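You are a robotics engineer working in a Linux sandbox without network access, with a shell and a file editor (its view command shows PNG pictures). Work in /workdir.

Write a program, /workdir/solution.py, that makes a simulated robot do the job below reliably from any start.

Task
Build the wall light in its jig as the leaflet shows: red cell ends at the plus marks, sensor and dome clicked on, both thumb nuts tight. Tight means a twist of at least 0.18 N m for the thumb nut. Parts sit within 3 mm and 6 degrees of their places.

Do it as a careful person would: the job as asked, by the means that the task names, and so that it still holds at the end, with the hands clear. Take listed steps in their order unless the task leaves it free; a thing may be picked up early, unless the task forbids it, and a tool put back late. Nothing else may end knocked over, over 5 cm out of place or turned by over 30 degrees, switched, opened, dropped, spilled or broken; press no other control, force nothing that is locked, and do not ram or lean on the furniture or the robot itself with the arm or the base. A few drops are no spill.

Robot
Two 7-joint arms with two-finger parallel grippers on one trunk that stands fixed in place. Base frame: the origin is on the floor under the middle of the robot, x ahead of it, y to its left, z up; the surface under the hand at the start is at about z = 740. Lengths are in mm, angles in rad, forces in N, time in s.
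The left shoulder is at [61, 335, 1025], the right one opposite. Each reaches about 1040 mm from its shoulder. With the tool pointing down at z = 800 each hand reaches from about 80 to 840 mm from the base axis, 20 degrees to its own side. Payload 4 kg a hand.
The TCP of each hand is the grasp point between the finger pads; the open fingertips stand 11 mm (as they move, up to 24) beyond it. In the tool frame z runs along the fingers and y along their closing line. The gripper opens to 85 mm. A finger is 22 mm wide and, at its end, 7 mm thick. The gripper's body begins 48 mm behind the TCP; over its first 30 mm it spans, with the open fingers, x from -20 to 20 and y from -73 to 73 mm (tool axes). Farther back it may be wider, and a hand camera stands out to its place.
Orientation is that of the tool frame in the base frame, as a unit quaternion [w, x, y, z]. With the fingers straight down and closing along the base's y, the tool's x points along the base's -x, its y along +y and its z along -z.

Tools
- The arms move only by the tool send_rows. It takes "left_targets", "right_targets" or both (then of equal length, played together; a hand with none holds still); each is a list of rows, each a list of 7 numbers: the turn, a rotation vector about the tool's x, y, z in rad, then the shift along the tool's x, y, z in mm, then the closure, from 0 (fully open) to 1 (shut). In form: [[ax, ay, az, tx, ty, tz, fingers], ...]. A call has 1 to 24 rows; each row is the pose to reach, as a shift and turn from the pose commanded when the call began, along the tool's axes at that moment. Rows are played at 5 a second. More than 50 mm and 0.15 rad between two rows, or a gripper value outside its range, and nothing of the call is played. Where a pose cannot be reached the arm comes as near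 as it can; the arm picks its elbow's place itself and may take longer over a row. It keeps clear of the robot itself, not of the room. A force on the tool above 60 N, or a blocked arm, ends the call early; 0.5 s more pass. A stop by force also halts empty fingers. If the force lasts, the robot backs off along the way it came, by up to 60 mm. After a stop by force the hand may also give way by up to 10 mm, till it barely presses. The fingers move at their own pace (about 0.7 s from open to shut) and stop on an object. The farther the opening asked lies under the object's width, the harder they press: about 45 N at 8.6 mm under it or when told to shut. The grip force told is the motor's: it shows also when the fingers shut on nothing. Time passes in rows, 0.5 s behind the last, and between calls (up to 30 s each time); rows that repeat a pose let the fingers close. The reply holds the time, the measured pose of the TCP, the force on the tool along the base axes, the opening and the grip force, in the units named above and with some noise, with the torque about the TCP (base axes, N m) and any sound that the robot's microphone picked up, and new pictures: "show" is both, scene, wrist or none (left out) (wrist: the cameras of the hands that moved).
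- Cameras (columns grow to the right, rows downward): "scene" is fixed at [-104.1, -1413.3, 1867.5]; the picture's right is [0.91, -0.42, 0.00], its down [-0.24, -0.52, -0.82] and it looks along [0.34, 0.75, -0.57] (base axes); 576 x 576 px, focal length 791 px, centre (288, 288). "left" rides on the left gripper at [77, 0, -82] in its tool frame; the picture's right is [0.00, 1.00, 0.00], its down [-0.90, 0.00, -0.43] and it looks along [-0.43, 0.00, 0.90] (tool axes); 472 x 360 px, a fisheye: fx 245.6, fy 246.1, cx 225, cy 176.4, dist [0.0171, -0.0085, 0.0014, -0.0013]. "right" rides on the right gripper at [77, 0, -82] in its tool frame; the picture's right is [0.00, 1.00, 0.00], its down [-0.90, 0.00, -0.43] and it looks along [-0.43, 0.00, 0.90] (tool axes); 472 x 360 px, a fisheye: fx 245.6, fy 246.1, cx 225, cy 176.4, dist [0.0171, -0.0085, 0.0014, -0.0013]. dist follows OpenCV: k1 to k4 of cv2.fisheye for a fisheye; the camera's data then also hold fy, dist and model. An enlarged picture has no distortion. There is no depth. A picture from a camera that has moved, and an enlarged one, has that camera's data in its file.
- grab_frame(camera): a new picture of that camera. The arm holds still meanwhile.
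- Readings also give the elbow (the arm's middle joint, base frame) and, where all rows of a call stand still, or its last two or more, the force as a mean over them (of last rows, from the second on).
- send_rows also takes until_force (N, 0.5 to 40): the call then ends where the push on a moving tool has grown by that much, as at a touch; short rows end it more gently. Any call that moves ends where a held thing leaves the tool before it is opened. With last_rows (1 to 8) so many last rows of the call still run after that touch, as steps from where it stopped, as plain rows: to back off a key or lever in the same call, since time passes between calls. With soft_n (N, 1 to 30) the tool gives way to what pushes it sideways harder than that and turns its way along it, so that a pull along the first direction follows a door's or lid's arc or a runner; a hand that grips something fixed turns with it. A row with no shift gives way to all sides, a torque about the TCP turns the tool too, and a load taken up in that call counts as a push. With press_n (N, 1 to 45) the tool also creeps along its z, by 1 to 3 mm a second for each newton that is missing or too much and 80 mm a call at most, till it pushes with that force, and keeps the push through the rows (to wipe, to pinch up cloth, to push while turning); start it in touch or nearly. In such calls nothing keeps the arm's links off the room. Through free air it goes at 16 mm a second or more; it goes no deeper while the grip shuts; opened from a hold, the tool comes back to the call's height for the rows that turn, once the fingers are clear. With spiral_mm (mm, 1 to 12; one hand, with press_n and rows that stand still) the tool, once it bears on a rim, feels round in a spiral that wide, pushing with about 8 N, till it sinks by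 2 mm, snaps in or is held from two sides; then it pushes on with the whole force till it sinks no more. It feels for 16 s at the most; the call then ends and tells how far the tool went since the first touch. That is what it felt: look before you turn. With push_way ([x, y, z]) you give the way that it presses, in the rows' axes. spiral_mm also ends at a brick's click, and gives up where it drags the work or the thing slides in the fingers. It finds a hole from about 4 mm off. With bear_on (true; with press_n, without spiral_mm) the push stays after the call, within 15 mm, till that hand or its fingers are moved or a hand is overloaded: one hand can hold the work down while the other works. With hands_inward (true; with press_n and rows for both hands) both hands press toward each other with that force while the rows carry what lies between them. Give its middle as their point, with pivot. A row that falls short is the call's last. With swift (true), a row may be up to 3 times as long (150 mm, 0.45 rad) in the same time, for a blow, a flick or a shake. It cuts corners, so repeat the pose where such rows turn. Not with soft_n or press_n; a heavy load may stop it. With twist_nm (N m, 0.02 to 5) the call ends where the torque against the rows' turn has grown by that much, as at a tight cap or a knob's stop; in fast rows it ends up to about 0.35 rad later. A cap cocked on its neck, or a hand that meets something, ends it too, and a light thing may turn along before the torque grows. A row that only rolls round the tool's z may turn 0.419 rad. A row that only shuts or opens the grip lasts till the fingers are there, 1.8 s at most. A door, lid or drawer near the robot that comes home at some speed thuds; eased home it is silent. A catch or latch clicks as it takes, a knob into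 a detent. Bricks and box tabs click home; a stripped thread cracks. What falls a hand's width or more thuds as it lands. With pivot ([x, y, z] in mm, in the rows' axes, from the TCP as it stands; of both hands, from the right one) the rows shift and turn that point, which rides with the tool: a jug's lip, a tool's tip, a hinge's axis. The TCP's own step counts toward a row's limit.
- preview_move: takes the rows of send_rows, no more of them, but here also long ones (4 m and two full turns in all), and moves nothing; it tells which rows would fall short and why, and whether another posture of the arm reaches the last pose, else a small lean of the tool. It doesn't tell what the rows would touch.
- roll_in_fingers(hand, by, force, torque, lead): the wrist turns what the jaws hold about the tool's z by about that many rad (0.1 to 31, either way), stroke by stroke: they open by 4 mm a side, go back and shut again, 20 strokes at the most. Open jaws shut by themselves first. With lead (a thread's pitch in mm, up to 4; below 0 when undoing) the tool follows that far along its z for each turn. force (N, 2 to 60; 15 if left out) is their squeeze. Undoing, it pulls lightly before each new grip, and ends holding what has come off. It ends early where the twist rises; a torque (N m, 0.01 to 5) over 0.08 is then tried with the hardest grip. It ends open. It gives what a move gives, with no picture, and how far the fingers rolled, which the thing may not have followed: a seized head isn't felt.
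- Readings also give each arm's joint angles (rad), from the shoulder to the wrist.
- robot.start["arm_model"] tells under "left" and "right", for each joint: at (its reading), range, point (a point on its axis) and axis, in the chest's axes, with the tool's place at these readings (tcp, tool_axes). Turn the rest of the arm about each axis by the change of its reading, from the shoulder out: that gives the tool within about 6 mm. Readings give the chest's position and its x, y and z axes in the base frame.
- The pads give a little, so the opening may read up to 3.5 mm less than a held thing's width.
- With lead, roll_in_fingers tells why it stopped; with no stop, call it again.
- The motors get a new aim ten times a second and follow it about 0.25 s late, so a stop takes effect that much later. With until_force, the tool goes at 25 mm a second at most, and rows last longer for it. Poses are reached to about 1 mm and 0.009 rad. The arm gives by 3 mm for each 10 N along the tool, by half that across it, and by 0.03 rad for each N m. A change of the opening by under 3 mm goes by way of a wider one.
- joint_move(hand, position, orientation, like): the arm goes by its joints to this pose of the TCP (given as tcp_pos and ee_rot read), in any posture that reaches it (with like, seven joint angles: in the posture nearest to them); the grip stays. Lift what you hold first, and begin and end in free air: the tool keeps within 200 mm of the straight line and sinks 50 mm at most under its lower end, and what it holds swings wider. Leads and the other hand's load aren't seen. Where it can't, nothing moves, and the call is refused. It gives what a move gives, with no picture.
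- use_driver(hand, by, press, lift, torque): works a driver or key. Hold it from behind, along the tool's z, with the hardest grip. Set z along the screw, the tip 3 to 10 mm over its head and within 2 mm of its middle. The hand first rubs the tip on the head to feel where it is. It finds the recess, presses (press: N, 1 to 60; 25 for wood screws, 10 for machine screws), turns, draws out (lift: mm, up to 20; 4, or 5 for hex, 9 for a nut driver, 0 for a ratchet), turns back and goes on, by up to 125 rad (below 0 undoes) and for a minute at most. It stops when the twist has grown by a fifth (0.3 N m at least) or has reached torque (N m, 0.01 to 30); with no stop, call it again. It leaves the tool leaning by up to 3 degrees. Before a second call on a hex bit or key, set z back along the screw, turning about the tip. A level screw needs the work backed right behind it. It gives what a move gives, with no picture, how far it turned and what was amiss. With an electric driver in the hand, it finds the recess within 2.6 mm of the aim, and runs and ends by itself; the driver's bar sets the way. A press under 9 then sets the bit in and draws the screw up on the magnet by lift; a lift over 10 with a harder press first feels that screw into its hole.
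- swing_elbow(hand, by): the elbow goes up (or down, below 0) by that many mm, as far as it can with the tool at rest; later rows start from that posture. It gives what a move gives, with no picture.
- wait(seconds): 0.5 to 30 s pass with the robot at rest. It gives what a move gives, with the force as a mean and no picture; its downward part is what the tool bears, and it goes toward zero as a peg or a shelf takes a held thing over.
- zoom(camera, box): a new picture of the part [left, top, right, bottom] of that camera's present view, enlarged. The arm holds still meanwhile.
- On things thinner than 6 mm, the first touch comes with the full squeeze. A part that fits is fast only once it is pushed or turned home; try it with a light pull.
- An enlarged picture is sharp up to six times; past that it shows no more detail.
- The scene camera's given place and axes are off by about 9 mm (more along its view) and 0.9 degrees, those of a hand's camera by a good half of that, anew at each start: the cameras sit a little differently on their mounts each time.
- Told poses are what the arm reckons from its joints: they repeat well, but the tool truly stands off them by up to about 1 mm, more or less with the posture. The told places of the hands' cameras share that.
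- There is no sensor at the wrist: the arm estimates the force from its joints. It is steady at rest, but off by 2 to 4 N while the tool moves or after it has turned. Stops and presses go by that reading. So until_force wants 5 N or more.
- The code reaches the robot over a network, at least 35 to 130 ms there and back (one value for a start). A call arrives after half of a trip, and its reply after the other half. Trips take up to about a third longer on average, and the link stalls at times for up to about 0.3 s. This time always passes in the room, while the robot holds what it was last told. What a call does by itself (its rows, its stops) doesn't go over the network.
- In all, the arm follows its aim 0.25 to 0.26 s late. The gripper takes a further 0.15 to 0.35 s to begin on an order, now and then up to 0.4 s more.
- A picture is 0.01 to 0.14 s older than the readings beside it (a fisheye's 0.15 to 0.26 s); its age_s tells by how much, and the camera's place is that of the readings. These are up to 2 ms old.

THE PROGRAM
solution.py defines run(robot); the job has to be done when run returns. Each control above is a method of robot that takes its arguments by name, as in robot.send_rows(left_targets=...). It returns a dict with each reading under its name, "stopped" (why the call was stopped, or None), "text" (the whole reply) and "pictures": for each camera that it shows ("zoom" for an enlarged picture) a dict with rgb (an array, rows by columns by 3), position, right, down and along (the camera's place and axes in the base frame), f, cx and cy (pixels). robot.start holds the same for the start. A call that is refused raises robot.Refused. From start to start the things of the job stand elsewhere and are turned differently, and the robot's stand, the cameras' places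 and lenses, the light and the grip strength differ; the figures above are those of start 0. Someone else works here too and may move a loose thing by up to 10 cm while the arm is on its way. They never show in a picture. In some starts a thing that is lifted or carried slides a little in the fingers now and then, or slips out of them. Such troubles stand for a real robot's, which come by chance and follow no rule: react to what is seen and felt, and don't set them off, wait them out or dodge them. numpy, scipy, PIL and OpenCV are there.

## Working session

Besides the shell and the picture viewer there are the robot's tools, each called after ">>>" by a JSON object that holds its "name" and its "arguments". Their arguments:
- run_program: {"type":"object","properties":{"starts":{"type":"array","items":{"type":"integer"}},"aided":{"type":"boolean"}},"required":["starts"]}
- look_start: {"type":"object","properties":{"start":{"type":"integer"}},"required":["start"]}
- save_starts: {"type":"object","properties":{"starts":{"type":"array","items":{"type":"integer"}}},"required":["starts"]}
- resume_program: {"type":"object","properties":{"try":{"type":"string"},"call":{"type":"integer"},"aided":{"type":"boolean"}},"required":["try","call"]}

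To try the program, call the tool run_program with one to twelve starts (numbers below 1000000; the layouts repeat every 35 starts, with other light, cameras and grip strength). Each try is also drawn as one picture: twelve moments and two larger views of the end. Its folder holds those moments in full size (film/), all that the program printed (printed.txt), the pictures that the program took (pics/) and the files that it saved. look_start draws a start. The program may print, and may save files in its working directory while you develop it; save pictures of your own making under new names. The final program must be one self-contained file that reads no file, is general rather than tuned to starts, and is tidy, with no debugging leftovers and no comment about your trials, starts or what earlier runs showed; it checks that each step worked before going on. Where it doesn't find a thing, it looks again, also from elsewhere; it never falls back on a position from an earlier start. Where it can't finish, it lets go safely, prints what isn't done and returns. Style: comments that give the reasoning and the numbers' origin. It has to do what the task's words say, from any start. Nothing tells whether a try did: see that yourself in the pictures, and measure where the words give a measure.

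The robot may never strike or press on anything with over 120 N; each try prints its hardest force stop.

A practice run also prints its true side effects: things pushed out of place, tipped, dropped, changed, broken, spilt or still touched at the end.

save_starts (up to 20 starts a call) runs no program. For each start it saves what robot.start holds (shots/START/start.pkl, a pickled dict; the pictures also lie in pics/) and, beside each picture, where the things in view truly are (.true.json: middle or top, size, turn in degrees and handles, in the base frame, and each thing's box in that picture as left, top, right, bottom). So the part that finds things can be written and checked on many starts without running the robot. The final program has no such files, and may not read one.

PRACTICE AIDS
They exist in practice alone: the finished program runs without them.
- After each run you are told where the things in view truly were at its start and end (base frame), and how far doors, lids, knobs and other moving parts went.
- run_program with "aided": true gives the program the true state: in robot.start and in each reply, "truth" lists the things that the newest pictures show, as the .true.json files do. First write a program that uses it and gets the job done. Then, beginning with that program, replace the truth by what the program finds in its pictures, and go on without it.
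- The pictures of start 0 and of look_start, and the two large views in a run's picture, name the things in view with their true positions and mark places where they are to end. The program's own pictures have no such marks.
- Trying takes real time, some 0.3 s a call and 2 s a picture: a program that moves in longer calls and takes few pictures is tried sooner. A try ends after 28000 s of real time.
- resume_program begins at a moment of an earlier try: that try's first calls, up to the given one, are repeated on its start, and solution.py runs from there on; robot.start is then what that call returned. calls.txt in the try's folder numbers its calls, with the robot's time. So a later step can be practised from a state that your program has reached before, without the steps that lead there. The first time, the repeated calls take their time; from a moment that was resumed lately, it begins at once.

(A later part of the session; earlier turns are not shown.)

View /workdir/tmp/m.png

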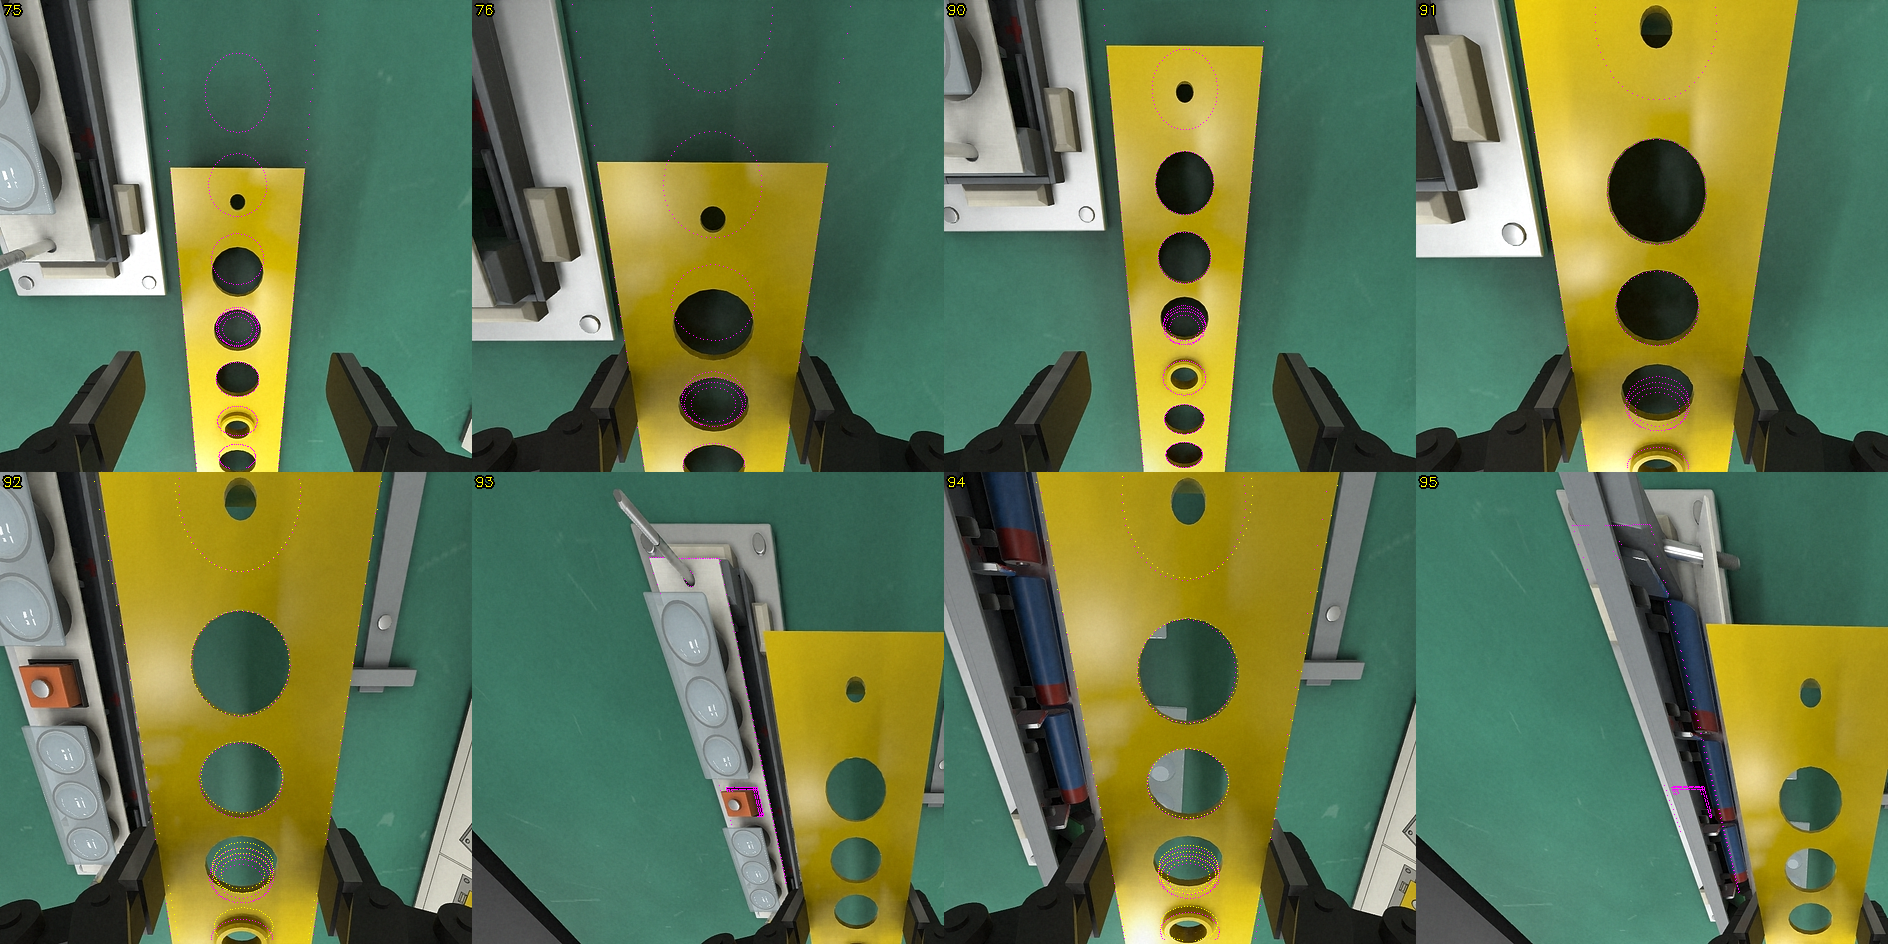

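```bash
cd /workdir; wc -l src/*.py; cat src/01_geometry.py src/02_parts.py
```

```text
  182 src/01_geometry.py
  167 src/02_parts.py
  181 src/03_vision.py
  201 src/04_find.py
  225 src/05_arm.py
  185 src/06_plan.py
  186 src/07_bench.py
  336 src/08_job.py
 1663 total
"""Build the sensor wall light in its jig, in the order of the leaflet.

Every part has a model of its edges. The hand cameras first find the parts by colour and outline,
then the model is fitted to a close-up: before the grip, in the hand above the seat, and in the seat
after letting go. Lengths are in mm, angles in rad, forces in N; a pose is a 4 x 4 matrix.
"""
import contextlib
import functools
import itertools
import re
import typing

import cv2
import numpy as np
from numpy.linalg import inv, norm
from scipy import ndimage, sparse
from scipy.spatial import cKDTree
from scipy.spatial.transform import Rotation

UP = np.array([0.0, 0.0, 1.0])


# ---------------------------------------------------------------------------------------- geometry

def pose(shift=(0, 0, 0), turn=(0, 0, 0)):
    """A pose from a position and a rotation, which is a vector or a matrix."""
    turn = np.array(turn, float)
    T = np.eye(4)
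    T[:3, :3] = turn if turn.ndim == 2 else cv2.Rodrigues(turn)[0]
    T[:3, 3] = shift
    return T


def flat(x=0.0, y=0.0, z=0.0, yaw=0.0):
    return pose((x, y, z), (0, 0, yaw))


def nudge(six):
    return pose(six[:3], six[3:6])


def raised(T, height):
    return flat(z=height) @ T


def apply(T, points):
    """Points carried by a pose, or by each of a stack of poses."""
    points = np.asarray(points, float)
    if T.ndim == 2:
        return points @ T[:3, :3].T + T[:3, 3]
    return points @ T[:, :3, :3].transpose(0, 2, 1) + T[:, None, :3, 3]


def unit(v):
    return v / (norm(v, axis=-1, keepdims=True) + 1e-12)


def wrap(angle, period=2 * np.pi):
    return (angle + period / 2) % period - period / 2


def turn_of(T):
    return Rotation.from_matrix(T[:3, :3]).as_rotvec()


def swing(a, b):
    """The shortest turn that takes direction a to direction b."""
    axis = np.cross(a, b)
    return unit(axis) * np.arctan2(norm(axis), np.dot(a, b))


def yaw_of(T):
    return np.arctan2(T[1, 0], T[0, 0])


def tilt_of(T):
    return np.arccos(np.clip(T[2, 2], -1, 1))


def close(a, b, distance, angle):
    return norm(a[:3, 3] - b[:3, 3]) < distance and norm(turn_of(inv(a) @ b)) < angle


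def ramp(value, zero, one):
    return np.clip((value - zero) / (one - zero), 0, 1)


def rect(length, width, z, x=0.0, y=0.0):
    return np.array([[x + a * length / 2, y + b * width / 2, z] for a, b in ((1, -1), (1, 1), (-1, 1), (-1, -1))])


def disc(diameter, z, x=0.0, y=0.0, n=32):
    """A polygon whose sides touch the circle, since edges are sampled at the middle of the sides."""
    a = np.arange(n) * 2 * np.pi / n
    r = diameter / 2 / np.cos(np.pi / n)
    return np.c_[x + r * np.cos(a), y + r * np.sin(a), np.full(n, z)]


class Chart:
    """A grid over a part of the bench: rows run along x, columns along y."""

    def __init__(self, low, high, cell):
        self.low, self.cell = np.array(low[:2], float), cell
        self.size = tuple(4 * np.ceil((high[:2] - self.low) / cell / 4).astype(int))

    def points(self, z):
        return np.dstack([np.moveaxis(np.indices(self.size), 0, -1) * self.cell + self.low, np.full(self.size, z)])

    def fill(self, image, points, value):
        corners = ((points[:, :2] - self.low) / self.cell * 16)[:, ::-1].round().astype(np.int32)
        cv2.fillConvexPoly(image, cv2.convexHull(corners), float(value), shift=4)

    def read(self, image, points):
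        cells = np.clip(((points[..., :2] - self.low) / self.cell).round().astype(int), 0, np.array(self.size) - 1)
        return image[cells[..., 0], cells[..., 1]]


class Shape:
    """Convex solids, and points along their edges, each with the normals of the faces that meet there."""

    def __init__(self, step=1.0):
        self.step = step
        self.solids = []
        self.edges = np.zeros((0, 4, 3))  # point, tangent, normal, normal

    def _sample(self, lines):
        counts = np.clip(np.round(norm(lines[:, 1] - lines[:, 0], axis=1) / self.step), 1, 70).astype(int)
        share = np.concatenate([(np.arange(k) + 0.5) / k for k in counts])[:, None]
        a, b, first, second = np.repeat(lines, counts, 0).transpose(1, 0, 2)
        self.edges = np.r_[self.edges, np.stack([a + share * (b - a), unit(b - a), first, second], 1)]

    def loft(self, *rings, at=None, edges=True, solid=True):
        """Add the solid through these rings, which run anticlockwise and are listed from the bottom up."""
        here = np.array(rings) if at is None else apply(at, rings)
        after = np.roll(here, -1, 1)
        sides = unit(np.cross(after[:-1] - here[:-1], here[1:] - here[:-1]))
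        top = np.broadcast_to(unit(np.cross(here[0, 1] - here[0, 0], here[0, 2] - here[0, 1])), here[:1].shape)
        faces = np.concatenate([-top, sides, top])
        if edges:
            self._sample(np.stack([here, after, faces[:-1], faces[1:]], 2).reshape(-1, 4, 3))
            self._sample(np.stack([here[:-1], here[1:], sides, np.roll(sides, 1, 1)], 2).reshape(-1, 4, 3))
        if solid:
            normals = np.r_[faces[0, :1], sides.reshape(-1, 3), faces[-1, :1]]
            through = np.r_[here[0, :1], here[:-1].reshape(-1, 3), here[-1, :1]]
            self.solids.append((normals, (normals * through).sum(1), here.reshape(-1, 3)))
        return self

    def box(self, length, width, bottom, top, x=0.0, y=0.0, **how):
        return self.loft(rect(length, width, bottom, x, y), rect(length, width, top, x, y), **how)

    def lathe(self, *profile, x=0.0, n=32, **how):
        """Add a round solid; the profile lists (diameter, height)."""
        return self.loft(*[disc(d, z, x, n=n) for d, z in profile], **how)

    def mark(self, ring, at=np.eye(4)):
        """Add an outline that lies on a face: a hole or a print."""
        ring = apply(at, ring)
        up = np.broadcast_to(at[:3, 2], ring.shape)
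        self._sample(np.stack([ring, np.roll(ring, -1, 0), up, 0 * up], 1))
        return self

    def hides(self, points, eye):
        """Which points lie behind one of the solids, seen from the eye."""
        way = unit(eye - points)
        hidden = np.zeros(len(points), bool)
        for normals, offsets, corners in self.solids:
            middle = corners.mean(0)
            near = np.flatnonzero((way @ (eye - middle)) ** 2
                                  > ((eye - middle) ** 2).sum() - ((corners - middle) ** 2).sum(1).max())
            rate = way[near] @ normals.T
            cut = (offsets - 0.05 - points[near] @ normals.T) / np.where(abs(rate) < 1e-9, 1e-9, rate)
            hidden[near] |= np.where(rate < 0, cut, 0).max(1, initial=0) < np.where(rate >= 0, cut, 1e9).min(1)
        return hidden

    def outline(self, eye):
        """Points and tangents of the silhouettes and creases that the eye sees."""
        point, _, first, second = self.edges.transpose(1, 0, 2)
        a, b = ((eye - point) * first).sum(1) > 0, ((eye - point) * second).sum(1) > 0
        seen = self.edges[(a != b) | (a & ((first * second).sum(1) < 0.82)), :2]
        return seen[~self.hides(seen[:, 0], eye)]


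# ------------------------------------------------------------------------------------------- parts
# All sizes are measured from close-ups. A part's frame lies in the middle of its underside, x along it.

BOTH = (1, -1)
STUDS = (127, -127)
LEDS = (96, 65, 34, -34, -65, -96)
BAYS = (55.5, -13.5, -82.5)


def jig_shape():
    shape = Shape(1.5).box(329, 88.7, -6, -0.6, edges=False).mark(rect(329, 88.7, -0.6))
    for a in BOTH:
        for length, width, x, y in [(10.3, 39.7, 145.5 * a, 0)] + [(23.7, 10.3, 114.8 * a, 32.7 * b) for b in BOTH]:
            shape.loft(rect(length, width, 0, x, y), rect(length, width, 7.85, x, y),
                       rect(length - 5.6, width - 5.6, 10.75, x, y))
        for b in BOTH:
            shape.mark(disc(8.4, 0.3, 155.5 * a, 35.9 * b, 16))
    return shape


def rack_shape():
    shape = Shape(1.5).box(134, 80, 0, 4)
    for x, a, b in itertools.product((-44, 0, 44), BOTH, BOTH):
        shape.box(3, 6, 4, 12, x + 11.2 * a, 22 * b)
    return shape


def case_shape():
    """The board's bay and the plus marks are toward +x."""
    shape = Shape().box(279, 53, 0, 3.6, edges=False)
    for a, x in zip(BOTH, STUDS):
        shape.box(279.8, 2.8, 0.2, 11.4, y=25.5 * a).box(2.8, 48.2, 0.2, 11.4, 138.5 * a)
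        shape.box(24.8, 2, 3.6, 9.7, 104.9, 19.55 * a)
        shape.loft(rect(17.7, 46.4, 3.6, x), rect(17.7, 46.4, 22.1, x), rect(13.1, 41.8, 25.1, x))
        shape.lathe((5, 25), (5, 46.5), x=x, n=16).lathe((5, 46.5), (5, 60.1), (3, 61.3), x=x, n=16)
    for x in (-116.9, -48, 20.9, 89.8):
        shape.box(2.7, 24.9, 3.6, 17.55, x)
    arm = np.array([[4.05, -1.25, 3.7], [4.05, 1.25, 3.7], [1.25, 1.25, 3.7]])
    plus = np.concatenate([apply(flat(yaw=k * np.pi / 2), arm) for k in range(4)])
    for x in BAYS:
        for a, b in itertools.product(BOTH, BOTH):
            shape.box(5.8, 2.8, 3.6, 12.9, x + 22 * a, 11.1 * b)
        for y in (-18.5, 0, 18.5):
            shape.mark(plus, flat(x + 27, y))
    return shape


def board_shape():
    shape = Shape(0.7).box(25.5, 35.9, 0.1, 1.6).box(13.7, 13.7, 1.6, 18)
    for a, b in itertools.product(BOTH, BOTH):
        shape.box(5.9, 4, 1.6, 3, 6 * a, 13 * b)
    return shape


def cell_shape():
    """The red end is toward +x; as a solid of its own it gives an edge where the colour changes."""
    lying = pose((0, 0, 9), (0, np.pi / 2, 0))
    return (Shape().lathe((16.3, -32.4), (18.35, -31.9), (18.35, 20.35), at=lying)
            .lathe((18.4, 20.35), (18.4, 31.6), (16.7, 32.4), at=lying).mark(disc(6.4, 33.2, n=16), lying))


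def strip_shape():
    shape = Shape().box(268.8, 40, 0, 1.6)
    for a, x in zip(BOTH, STUDS):
        shape.mark(disc(6.05, 1.6, x, n=16)).box(24.6, 1.8, 1.6, 4.8, y=11.4 * a).box(1.8, 24.6, 1.6, 4.8, 11.4 * a)
    for x in LEDS:
        shape.lathe((9.05, 1.6), (9.05, 2.9), (5.2, 6.15), x=x, n=24)
    return shape


def cup_shape():
    underside = pose(turn=(np.pi, 0, 0))
    return Shape().lathe((26.7, 0), (26.9, 16.1)).mark(disc(24.3, 16.1)).mark(disc(11, 0), underside)


def lens_shape():
    shape = Shape().box(91.9, 32.75, 8.6, 10.4)
    for x in (-31, 0, 31):
        shape.lathe((12, 0), (20, 8.6), x=x, n=12, edges=False)
    return shape


def hood_shape():
    shape = Shape().box(280, 54, 0, 37).lathe((20.7, 37), (20.7, 39.85), (18.6, 40.9)).mark(disc(14.5, 40.9))
    for x in STUDS:
        shape.mark(disc(6.2, 37, x, n=16))
    for x in LEDS:
        shape.mark(disc(23.7, 37, x))
    return shape


def tip_reach(width):
    """How far the fingertips stand beyond the TCP: they ride on 57.5 mm links, at 11 mm when open."""
    return np.sqrt(57.5 ** 2 - (width / 2 - 5.5) ** 2) - 33


@functools.lru_cache(None)
def hand_shape(width):
    """What the gripper hides from its camera at this opening, in the tool frame and a little oversize."""
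    inner, tip = width / 2 - 0.4, tip_reach(width)
    shape = Shape().box(62, 76, -110, -62, edges=False)
    for side in (flat(), flat(yaw=np.pi)):
        def section(depth, near, far, z):
            return rect(depth, far - near, z, y=(near + far) / 2)
        shape.loft(section(23, inner, inner + 7, tip - 38), section(23, inner, inner + 7, tip - 2), at=side, edges=False)
        shape.loft(section(29, inner + 4, inner + 16, tip - 38), section(24, inner + 4, inner + 15, tip - 7),
                   at=side, edges=False)
        shape.loft(section(41, 5, 78, -85), section(41, inner, inner + 38, tip - 45),
                   section(41, inner, inner + 18, tip - 35), at=side, edges=False)
    return shape


# The side of the two shut pads that faces the camera: a mark whose place in the tool frame never changes.
PAD_SIDE = pose((11, 0, 4.5), (0, np.pi / 2, 0))
PADS = Shape(0.3).mark(rect(34, 11.31, 0)).mark(rect(34, 1.5, 0))
FINGERS = Shape(0.3).mark(np.array([(16.9, 11.8, 0), (-4, 12, 0), (-8.3, 9.8, 0), (-8.3, -9.8, 0), (-4, -12, 0), (16.9, -11.8, 0)]))


class Kind:
    """A sort of thing. `paint` lists (colour, outline) as it looks from above; `ways` is how many turns about
    z look alike, 0 for a round thing; `crisp` is the support that its edges get where they truly are."""

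    def __init__(self, name, shape, paint, ways, crisp):
        self.name, self.shape, self.paint, self.ways, self.crisp = name, shape, paint, ways, crisp
        self.corners = np.concatenate([solid[2] for solid in shape.solids])
        self.radius = norm(self.corners[:, :2], axis=1).max()
        self.height = self.corners[:, 2].max()


JIG = Kind('jig', jig_shape(), [('pale', rect(329, 88, 0))], 2, 0.35)
RACK = Kind('rack', rack_shape(), [('grey', rect(134, 80, 0))], 2, 0.3)
CASE = Kind('back case', case_shape(), [('grey', rect(280, 54, 0))], 1, 0.25)
BOARD = Kind('driver board', board_shape(), [('resin', rect(25, 35, 0)), ('grey', rect(14, 14, 0))], 2, 0.28)
CELL = Kind('cell', cell_shape(), [('blue', rect(53, 18, 0, -6)), ('red', rect(12, 18, 0, 26.5))], 1, 0.55)
STRIP = Kind('lamp strip', strip_shape(), [('white', rect(267, 40, 0))], 2, 0.35)
SENSOR = Kind('sensor', Shape(0.7).box(19.9, 19.9, 0.2, 14).lathe((8.6, 14), (8.6, 17.6)),
              [('orange', rect(20, 20, 0)), (None, disc(9, 0))], 4, 0.45)
CUP = Kind('reflector cup', cup_shape(), [('plain', disc(27, 0)), ('glitter', disc(15, 0))], 0, 0.52)
LENS = Kind('lens', lens_shape(), [('haze', rect(92, 33, 0))], 2, 0.6)
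HOOD = Kind('hood', hood_shape(), [('yellow', rect(280, 54, 0))] + [(None, disc(24, 0, x)) for x in LEDS], 2, 0.45)
NUT = Kind('thumb nut', Shape(0.7).lathe((13.5, 0), (13.5, 5)).lathe((25, 5), (24.05, 14.6)).mark(disc(5.6, 14.6)),
           [('black', disc(25, 0))], 0, 0.5)
DOME = Kind('dome', Shape(0.7).lathe((25.9, 0), (25.9, 9.3), (23.2, 13.9), (20.4, 15.9), (16, 17.3), (8, 18.8)),
            [('pale', disc(24, 0))], 0, 0.64)
STUD = Kind('stud', Shape(0.3).lathe((5, 0), (5, 11.1), (3, 12.3)), [], 0, 0.4)  # what stands out of the hood

KIT = {JIG: 1, RACK: 1, CASE: 1, BOARD: 1, CELL: 3, STRIP: 1, SENSOR: 1, CUP: 6, LENS: 2, HOOD: 1, NUT: 2, DOME: 1}
RESTS_AT = {JIG: 6, STRIP: 12}  # above the bench: the jig's frame is on top of its plate, the strip lies on two rests


class Grip(typing.NamedTuple):
    """How a part is held: the fingers close along its y."""
    width: float
    middle: float  # height of the faces that the pads press on
    tips: float  # height of the fingertips, which must clear both the bench and the part's seat
    entry: float  # how far above its seat the part is clear of what guides it
    slide: float = 0  # how far off its middle it may be held
    roll: float = 0  # how far the hand may lean across the closing line before the higher finger misses it


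GRIPS = {CASE: Grip(54, 6.5, 1.5, 11, 30, 0.07), BOARD: Grip(14, 12, 6, 21), CELL: Grip(18.2, 9, 3, 14, 5, 0.2),
         STRIP: Grip(40, 0.8, -9, 37, 30, 0.12), SENSOR: Grip(20, 10, 6, 3.5), CUP: Grip(26.8, 9, 3, 5),
         LENS: Grip(33, 9.5, 2.5, 8, 15, 0.07), HOOD: Grip(54, 27, 16, 50, 30, 0.2),
         NUT: Grip(25.2, 9.5, 4, 13), DOME: Grip(25.8, 5, 2.3, 4)}
STUD_BLOCK = Grip(19, 17, 13, 0)  # a case that lies too far out is fetched nearer by one of these
```

```bash
cd /workdir; cat src/03_vision.py
```

```text
# ------------------------------------------------------------------------------------------ vision

def doubled(way):
    """Directions as vectors of twice their angle, since an edge runs both ways."""
    return np.stack([way[..., 0] ** 2 - way[..., 1] ** 2, 2 * way.prod(-1)], -1)


class View:
    """A picture from a hand camera, with the tool's pose and opening and the camera's pose on the tool."""

    def __init__(self, picture, hand, width, mount):
        self.hand, self.width, self.pose = hand, width, hand @ mount
        self.rgb = np.asarray(picture['rgb'], np.float32)
        self.focal = np.array([picture['f'], picture.get('fy', picture['f'])])
        self.centre = np.array([picture['cx'], picture['cy']])
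        self.fisheye = picture['dist'] if picture.get('model') == 'fisheye' else None
        # The square root evens out the grain, so that edges between dark faces count too.
        self.tones = cv2.GaussianBlur(np.sqrt(self.rgb + 8) * 16, (0, 0), 0.8)

    def pixels(self, q):
        """Where points given in the camera's frame show."""
        if self.fisheye is None:
            return q[..., :2] / np.maximum(q[..., 2:], 1e-3) * self.focal + self.centre
        r = norm(q[..., :2], axis=-1, keepdims=True) + 1e-9
        t = np.minimum(np.arctan2(r, q[..., 2:]), 1.5)
        return q[..., :2] / r * t * np.polyval([*self.fisheye[::-1], 1], t * t) * self.focal + self.centre

    def project(self, points):
        return self.pixels(apply(inv(self.pose), points))

    def scale(self, points):
        """Pixels to a mm at these points."""
        return self.focal[0] / np.median(norm(points - self.pose[:3, 3], axis=-1))

    def shows(self, points, covers=()):
        """Which points are in the picture and not behind the hand or one of the covers (shape, pose)."""
        uv = self.project(points)
        clear = (uv > 3).all(1) & (uv < np.array(self.rgb.shape[1::-1]) - 4).all(1)
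        if self.fisheye is not None:
            clear &= norm((uv - self.centre) / self.focal, axis=1) < 1.05  # the lens ends here
        for shape, at in [(hand_shape(round(self.width)), self.hand), *covers]:
            back = inv(at)
            clear[clear] = ~shape.hides(apply(back, points[clear]), apply(back, self.pose[:3, 3]))
        return clear

    def outline(self, shape, at, covers=()):
        edges = shape.outline(apply(inv(at), self.pose[:3, 3]))
        return edges[self.shows(apply(at, edges[:, 0]), covers)]

    @staticmethod
    def read(image, uv, how=cv2.INTER_LINEAR):
        uv = uv.astype(np.float32)
        return cv2.remap(image, uv[..., 0], uv[..., 1], how, borderMode=cv2.BORDER_REPLICATE)

    def levelled(self, spot, half, cell):
        """This view as a camera in the same place would have it looking straight down, cut to a square round
        a spot. In it a thing keeps its looks as it moves sideways."""
        chart, eye = Chart(spot - half, spot + half, cell), self.pose[:3, 3]
        row, column = (eye[:2] - chart.low) / cell
        smooth = cv2.GaussianBlur(self.rgb, (0, 0), 0.4 * cell * self.scale(spot))
        picture = dict(rgb=self.read(smooth, self.project(chart.points(spot[2]))),
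                       f=(eye[2] - spot[2]) / cell, cx=column, cy=row)
        return View(picture, self.hand, self.width, inv(self.hand) @ pose(eye, [[0, 1, 0], [1, 0, 0], [0, 0, -1]]))

    def trace(self, edges, seen_at):
        """Pixels and directions of the edges of a shape whose pose in the camera's frame is seen_at."""
        uv = self.pixels(apply(seen_at, edges[:, 0]))
        return uv, unit(self.pixels(apply(seen_at, edges[:, 0] + 0.1 * edges[:, 1])) - uv)

    def grain(self):
        """The way the edges run at each pixel, doubled; near 1 long at a clear edge."""
        gx, gy = (cv2.Sobel(self.tones, -1, a, 1 - a, scale=1 / 8) for a in (1, 0))
        xx, yy, xy = (gx * gx).sum(2), (gy * gy).sum(2), (gx * gy).sum(2)
        field = np.dstack([yy - xx, -2 * xy]) / (cv2.dilate(xx + yy, None) + 9)[..., None]
        field[[0, -1]] = field[:, [0, -1]] = 0
        return field

    def discount(self, known):
        """Take out of the grain what known things (shape, pose) account for, lest it support something else."""
        field = np.zeros_like(self.grain)
        for k, (shape, at) in enumerate(known):
            radius = int(1.2 * self.scale(at[:3, 3]) + 1)
            for uv, way in zip(*self.trace(self.outline(shape, at, known[:k] + known[k + 1:]), inv(self.pose) @ at)):
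                cv2.circle(field, uv.round().astype(int).tolist(), radius, doubled(way).tolist(), -1)
        self.grain -= field * (field * self.grain).sum(2, keepdims=True).clip(0)

    def support(self, edges, poses, blur=0.0):
        """For each pose, how well edges in the picture run along these edges: 0 by chance, 1 at best."""
        field = cv2.GaussianBlur(self.grain, (0, 0), blur) if blur else self.grain
        uv, way = self.trace(edges, inv(self.pose) @ poses)
        return (self.read(field, uv) * doubled(way)).sum(-1).mean(-1)

    def match(self, edges, seen_at, reach):
        """Search across each edge for the picture's edge: its pixels, the normals, and weights."""
        uv, way = self.trace(edges, seen_at)
        across = way[:, ::-1] * [1, -1]
        steps = np.arange(-np.ceil(reach) - 1.5, np.ceil(reach) + 1.6, 0.5)
        line = uv[:, None] + steps[:, None] * across[:, None]
        profile = sum(self.read(self.tones, line + a * way[:, None], cv2.INTER_CUBIC) for a in (-1.5, 0, 1.5)) / 3
        slope = norm(profile[:, 2:] - profile[:, :-2], axis=2)
        before, here, after, steps = slope[:, :-2], slope[:, 1:-1], slope[:, 2:], steps[2:-2]
        peaks = np.where((here >= before) & (here > after), here, 0)
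        best = np.argmax(peaks / (peaks + 8) * np.exp(-1.1 * (steps / reach) ** 2), 1)
        before, here, after = (a[np.arange(len(best)), best] for a in (before, peaks, after))
        offset = steps[best] + np.clip(0.25 * (after - before) / np.maximum(2 * here - before - after, 1e-6), -1, 1)
        return uv + offset[:, None] * across, across, here ** 2 / (here ** 2 + 25)


def adjust(sights, spread, reaches, start=None):
    """Robust least squares on edges. A sight is (view, edges, function from the unknowns to the shape's
    pose in the camera's frame); `spread` is how far each unknown is expected to be off zero."""
    spread = np.array(spread, float)
    x = np.zeros(len(spread)) if start is None else np.array(start, float)
    free = np.flatnonzero(spread)
    for reach in reaches:
        matches = [view.match(edges, seen_at(x), reach) for view, edges, seen_at in sights]

        def misses(y):
            return np.concatenate([((view.pixels(apply(seen_at(y), edges[:, 0])) - uv) * across).sum(1)
                                   for (view, edges, seen_at), (uv, across, _) in zip(sights, matches)])
        miss, trust = misses(x), np.concatenate([m[2] for m in matches])
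        slopes = np.array([(misses(x + 1e-3 * np.diag(spread)[k]) - miss) / 1e-3 for k in free]).T
        step = np.zeros(len(free))
        for _ in range(6):
            # Neighbouring points err alike, so ten of them count as one.
            weight = 0.1 * trust / (1 + ((miss + slopes @ step) / (reach / 3.5)) ** 2)
            step = -np.linalg.solve(slopes.T @ (slopes * weight[:, None]) + np.eye(len(free)),
                                    slopes.T @ (weight * miss) + x[free] / spread[free])
        x[free] += step * spread[free]
    return x


def nudges(six):
    poses = np.tile(np.eye(4), (len(six), 1, 1))
    poses[:, :3, 3], poses[:, :3, :3] = six[:, :3], Rotation.from_rotvec(six[:, 3:]).as_matrix()
    return poses


def search(seen, guess, spans):
    """The nudge within +-spans (shifts, then turns) with most support, from a coarse grid to ever finer ones.
    The grid lies along the principal directions of motion in the picture, so its steps are alike in pixels."""
    seen = [(view, edges[::len(edges) // 150 + 1], len(edges)) for view, edges in seen]
    probes = guess @ nudges(np.r_[np.zeros((1, 6)), 0.01 * np.diag(spans)])
    uv = np.concatenate([view.project(apply(probes, edges[:, 0])) for view, edges, _ in seen], 1)
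    axes, extents, _ = np.linalg.svd((uv[1:] - uv[0]).reshape(6, -1) / 0.01 / np.sqrt(uv.shape[1]), full_matrices=False)
    limits = abs(axes).sum(0) * extents
    step = 1.5
    while np.prod(2 * np.round(limits / step) + 1) > 3000:
        step *= 1.15
    best, counts = np.zeros((1, 6)), np.round(limits / step)
    while step > 0.9:
        moves = np.stack(np.meshgrid(*[np.arange(-n, n + 1) for n in counts]), -1).reshape(-1, 6)
        shares = np.unique((best[:, None] + moves * step / (extents + 1e-9) @ axes.T).reshape(-1, 6).round(6), axis=0)
        shares = shares[abs(shares).max(1) < 1.25]
        poses = guess @ nudges(shares * spans)
        score = sum(weight * view.support(edges, poses, 0.35 * step) for view, edges, weight in seen)
        best = shares[np.argsort(-score)[:30]]
        step /= 2
        counts = np.minimum(np.round(limits / step), 1)
    return best[0] * spans


def fit(views, shape, guess, spread, spans=None, covers=()):
    """The pose near `guess` at which the shape best fits the views, and the support that it has there.
    With `spans` a search comes first, since the edges alone pull only from a few pixels off."""
    def outlines(at):
        found = [(view, view.outline(shape, at, covers)) for view in views]
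        return [(view, edges) for view, edges in found if len(edges) >= 12]
    seen, x = outlines(guess), np.zeros(6)
    if seen and spans is not None:
        x = search(seen, guess, np.array(spans, float))
        seen = outlines(guess @ nudge(x))
    if not seen:
        return guess, 0.0
    sights = [(view, edges, lambda y, T=inv(view.pose) @ guess: T @ nudge(y)) for view, edges in seen]
    at = guess @ nudge(adjust(sights, spread, (5, 4, 3, 2, 2), x))
    return at, np.average([view.support(edges, at[None])[0] for view, edges in seen],
                          weights=[len(edges) for _, edges in seen])
```

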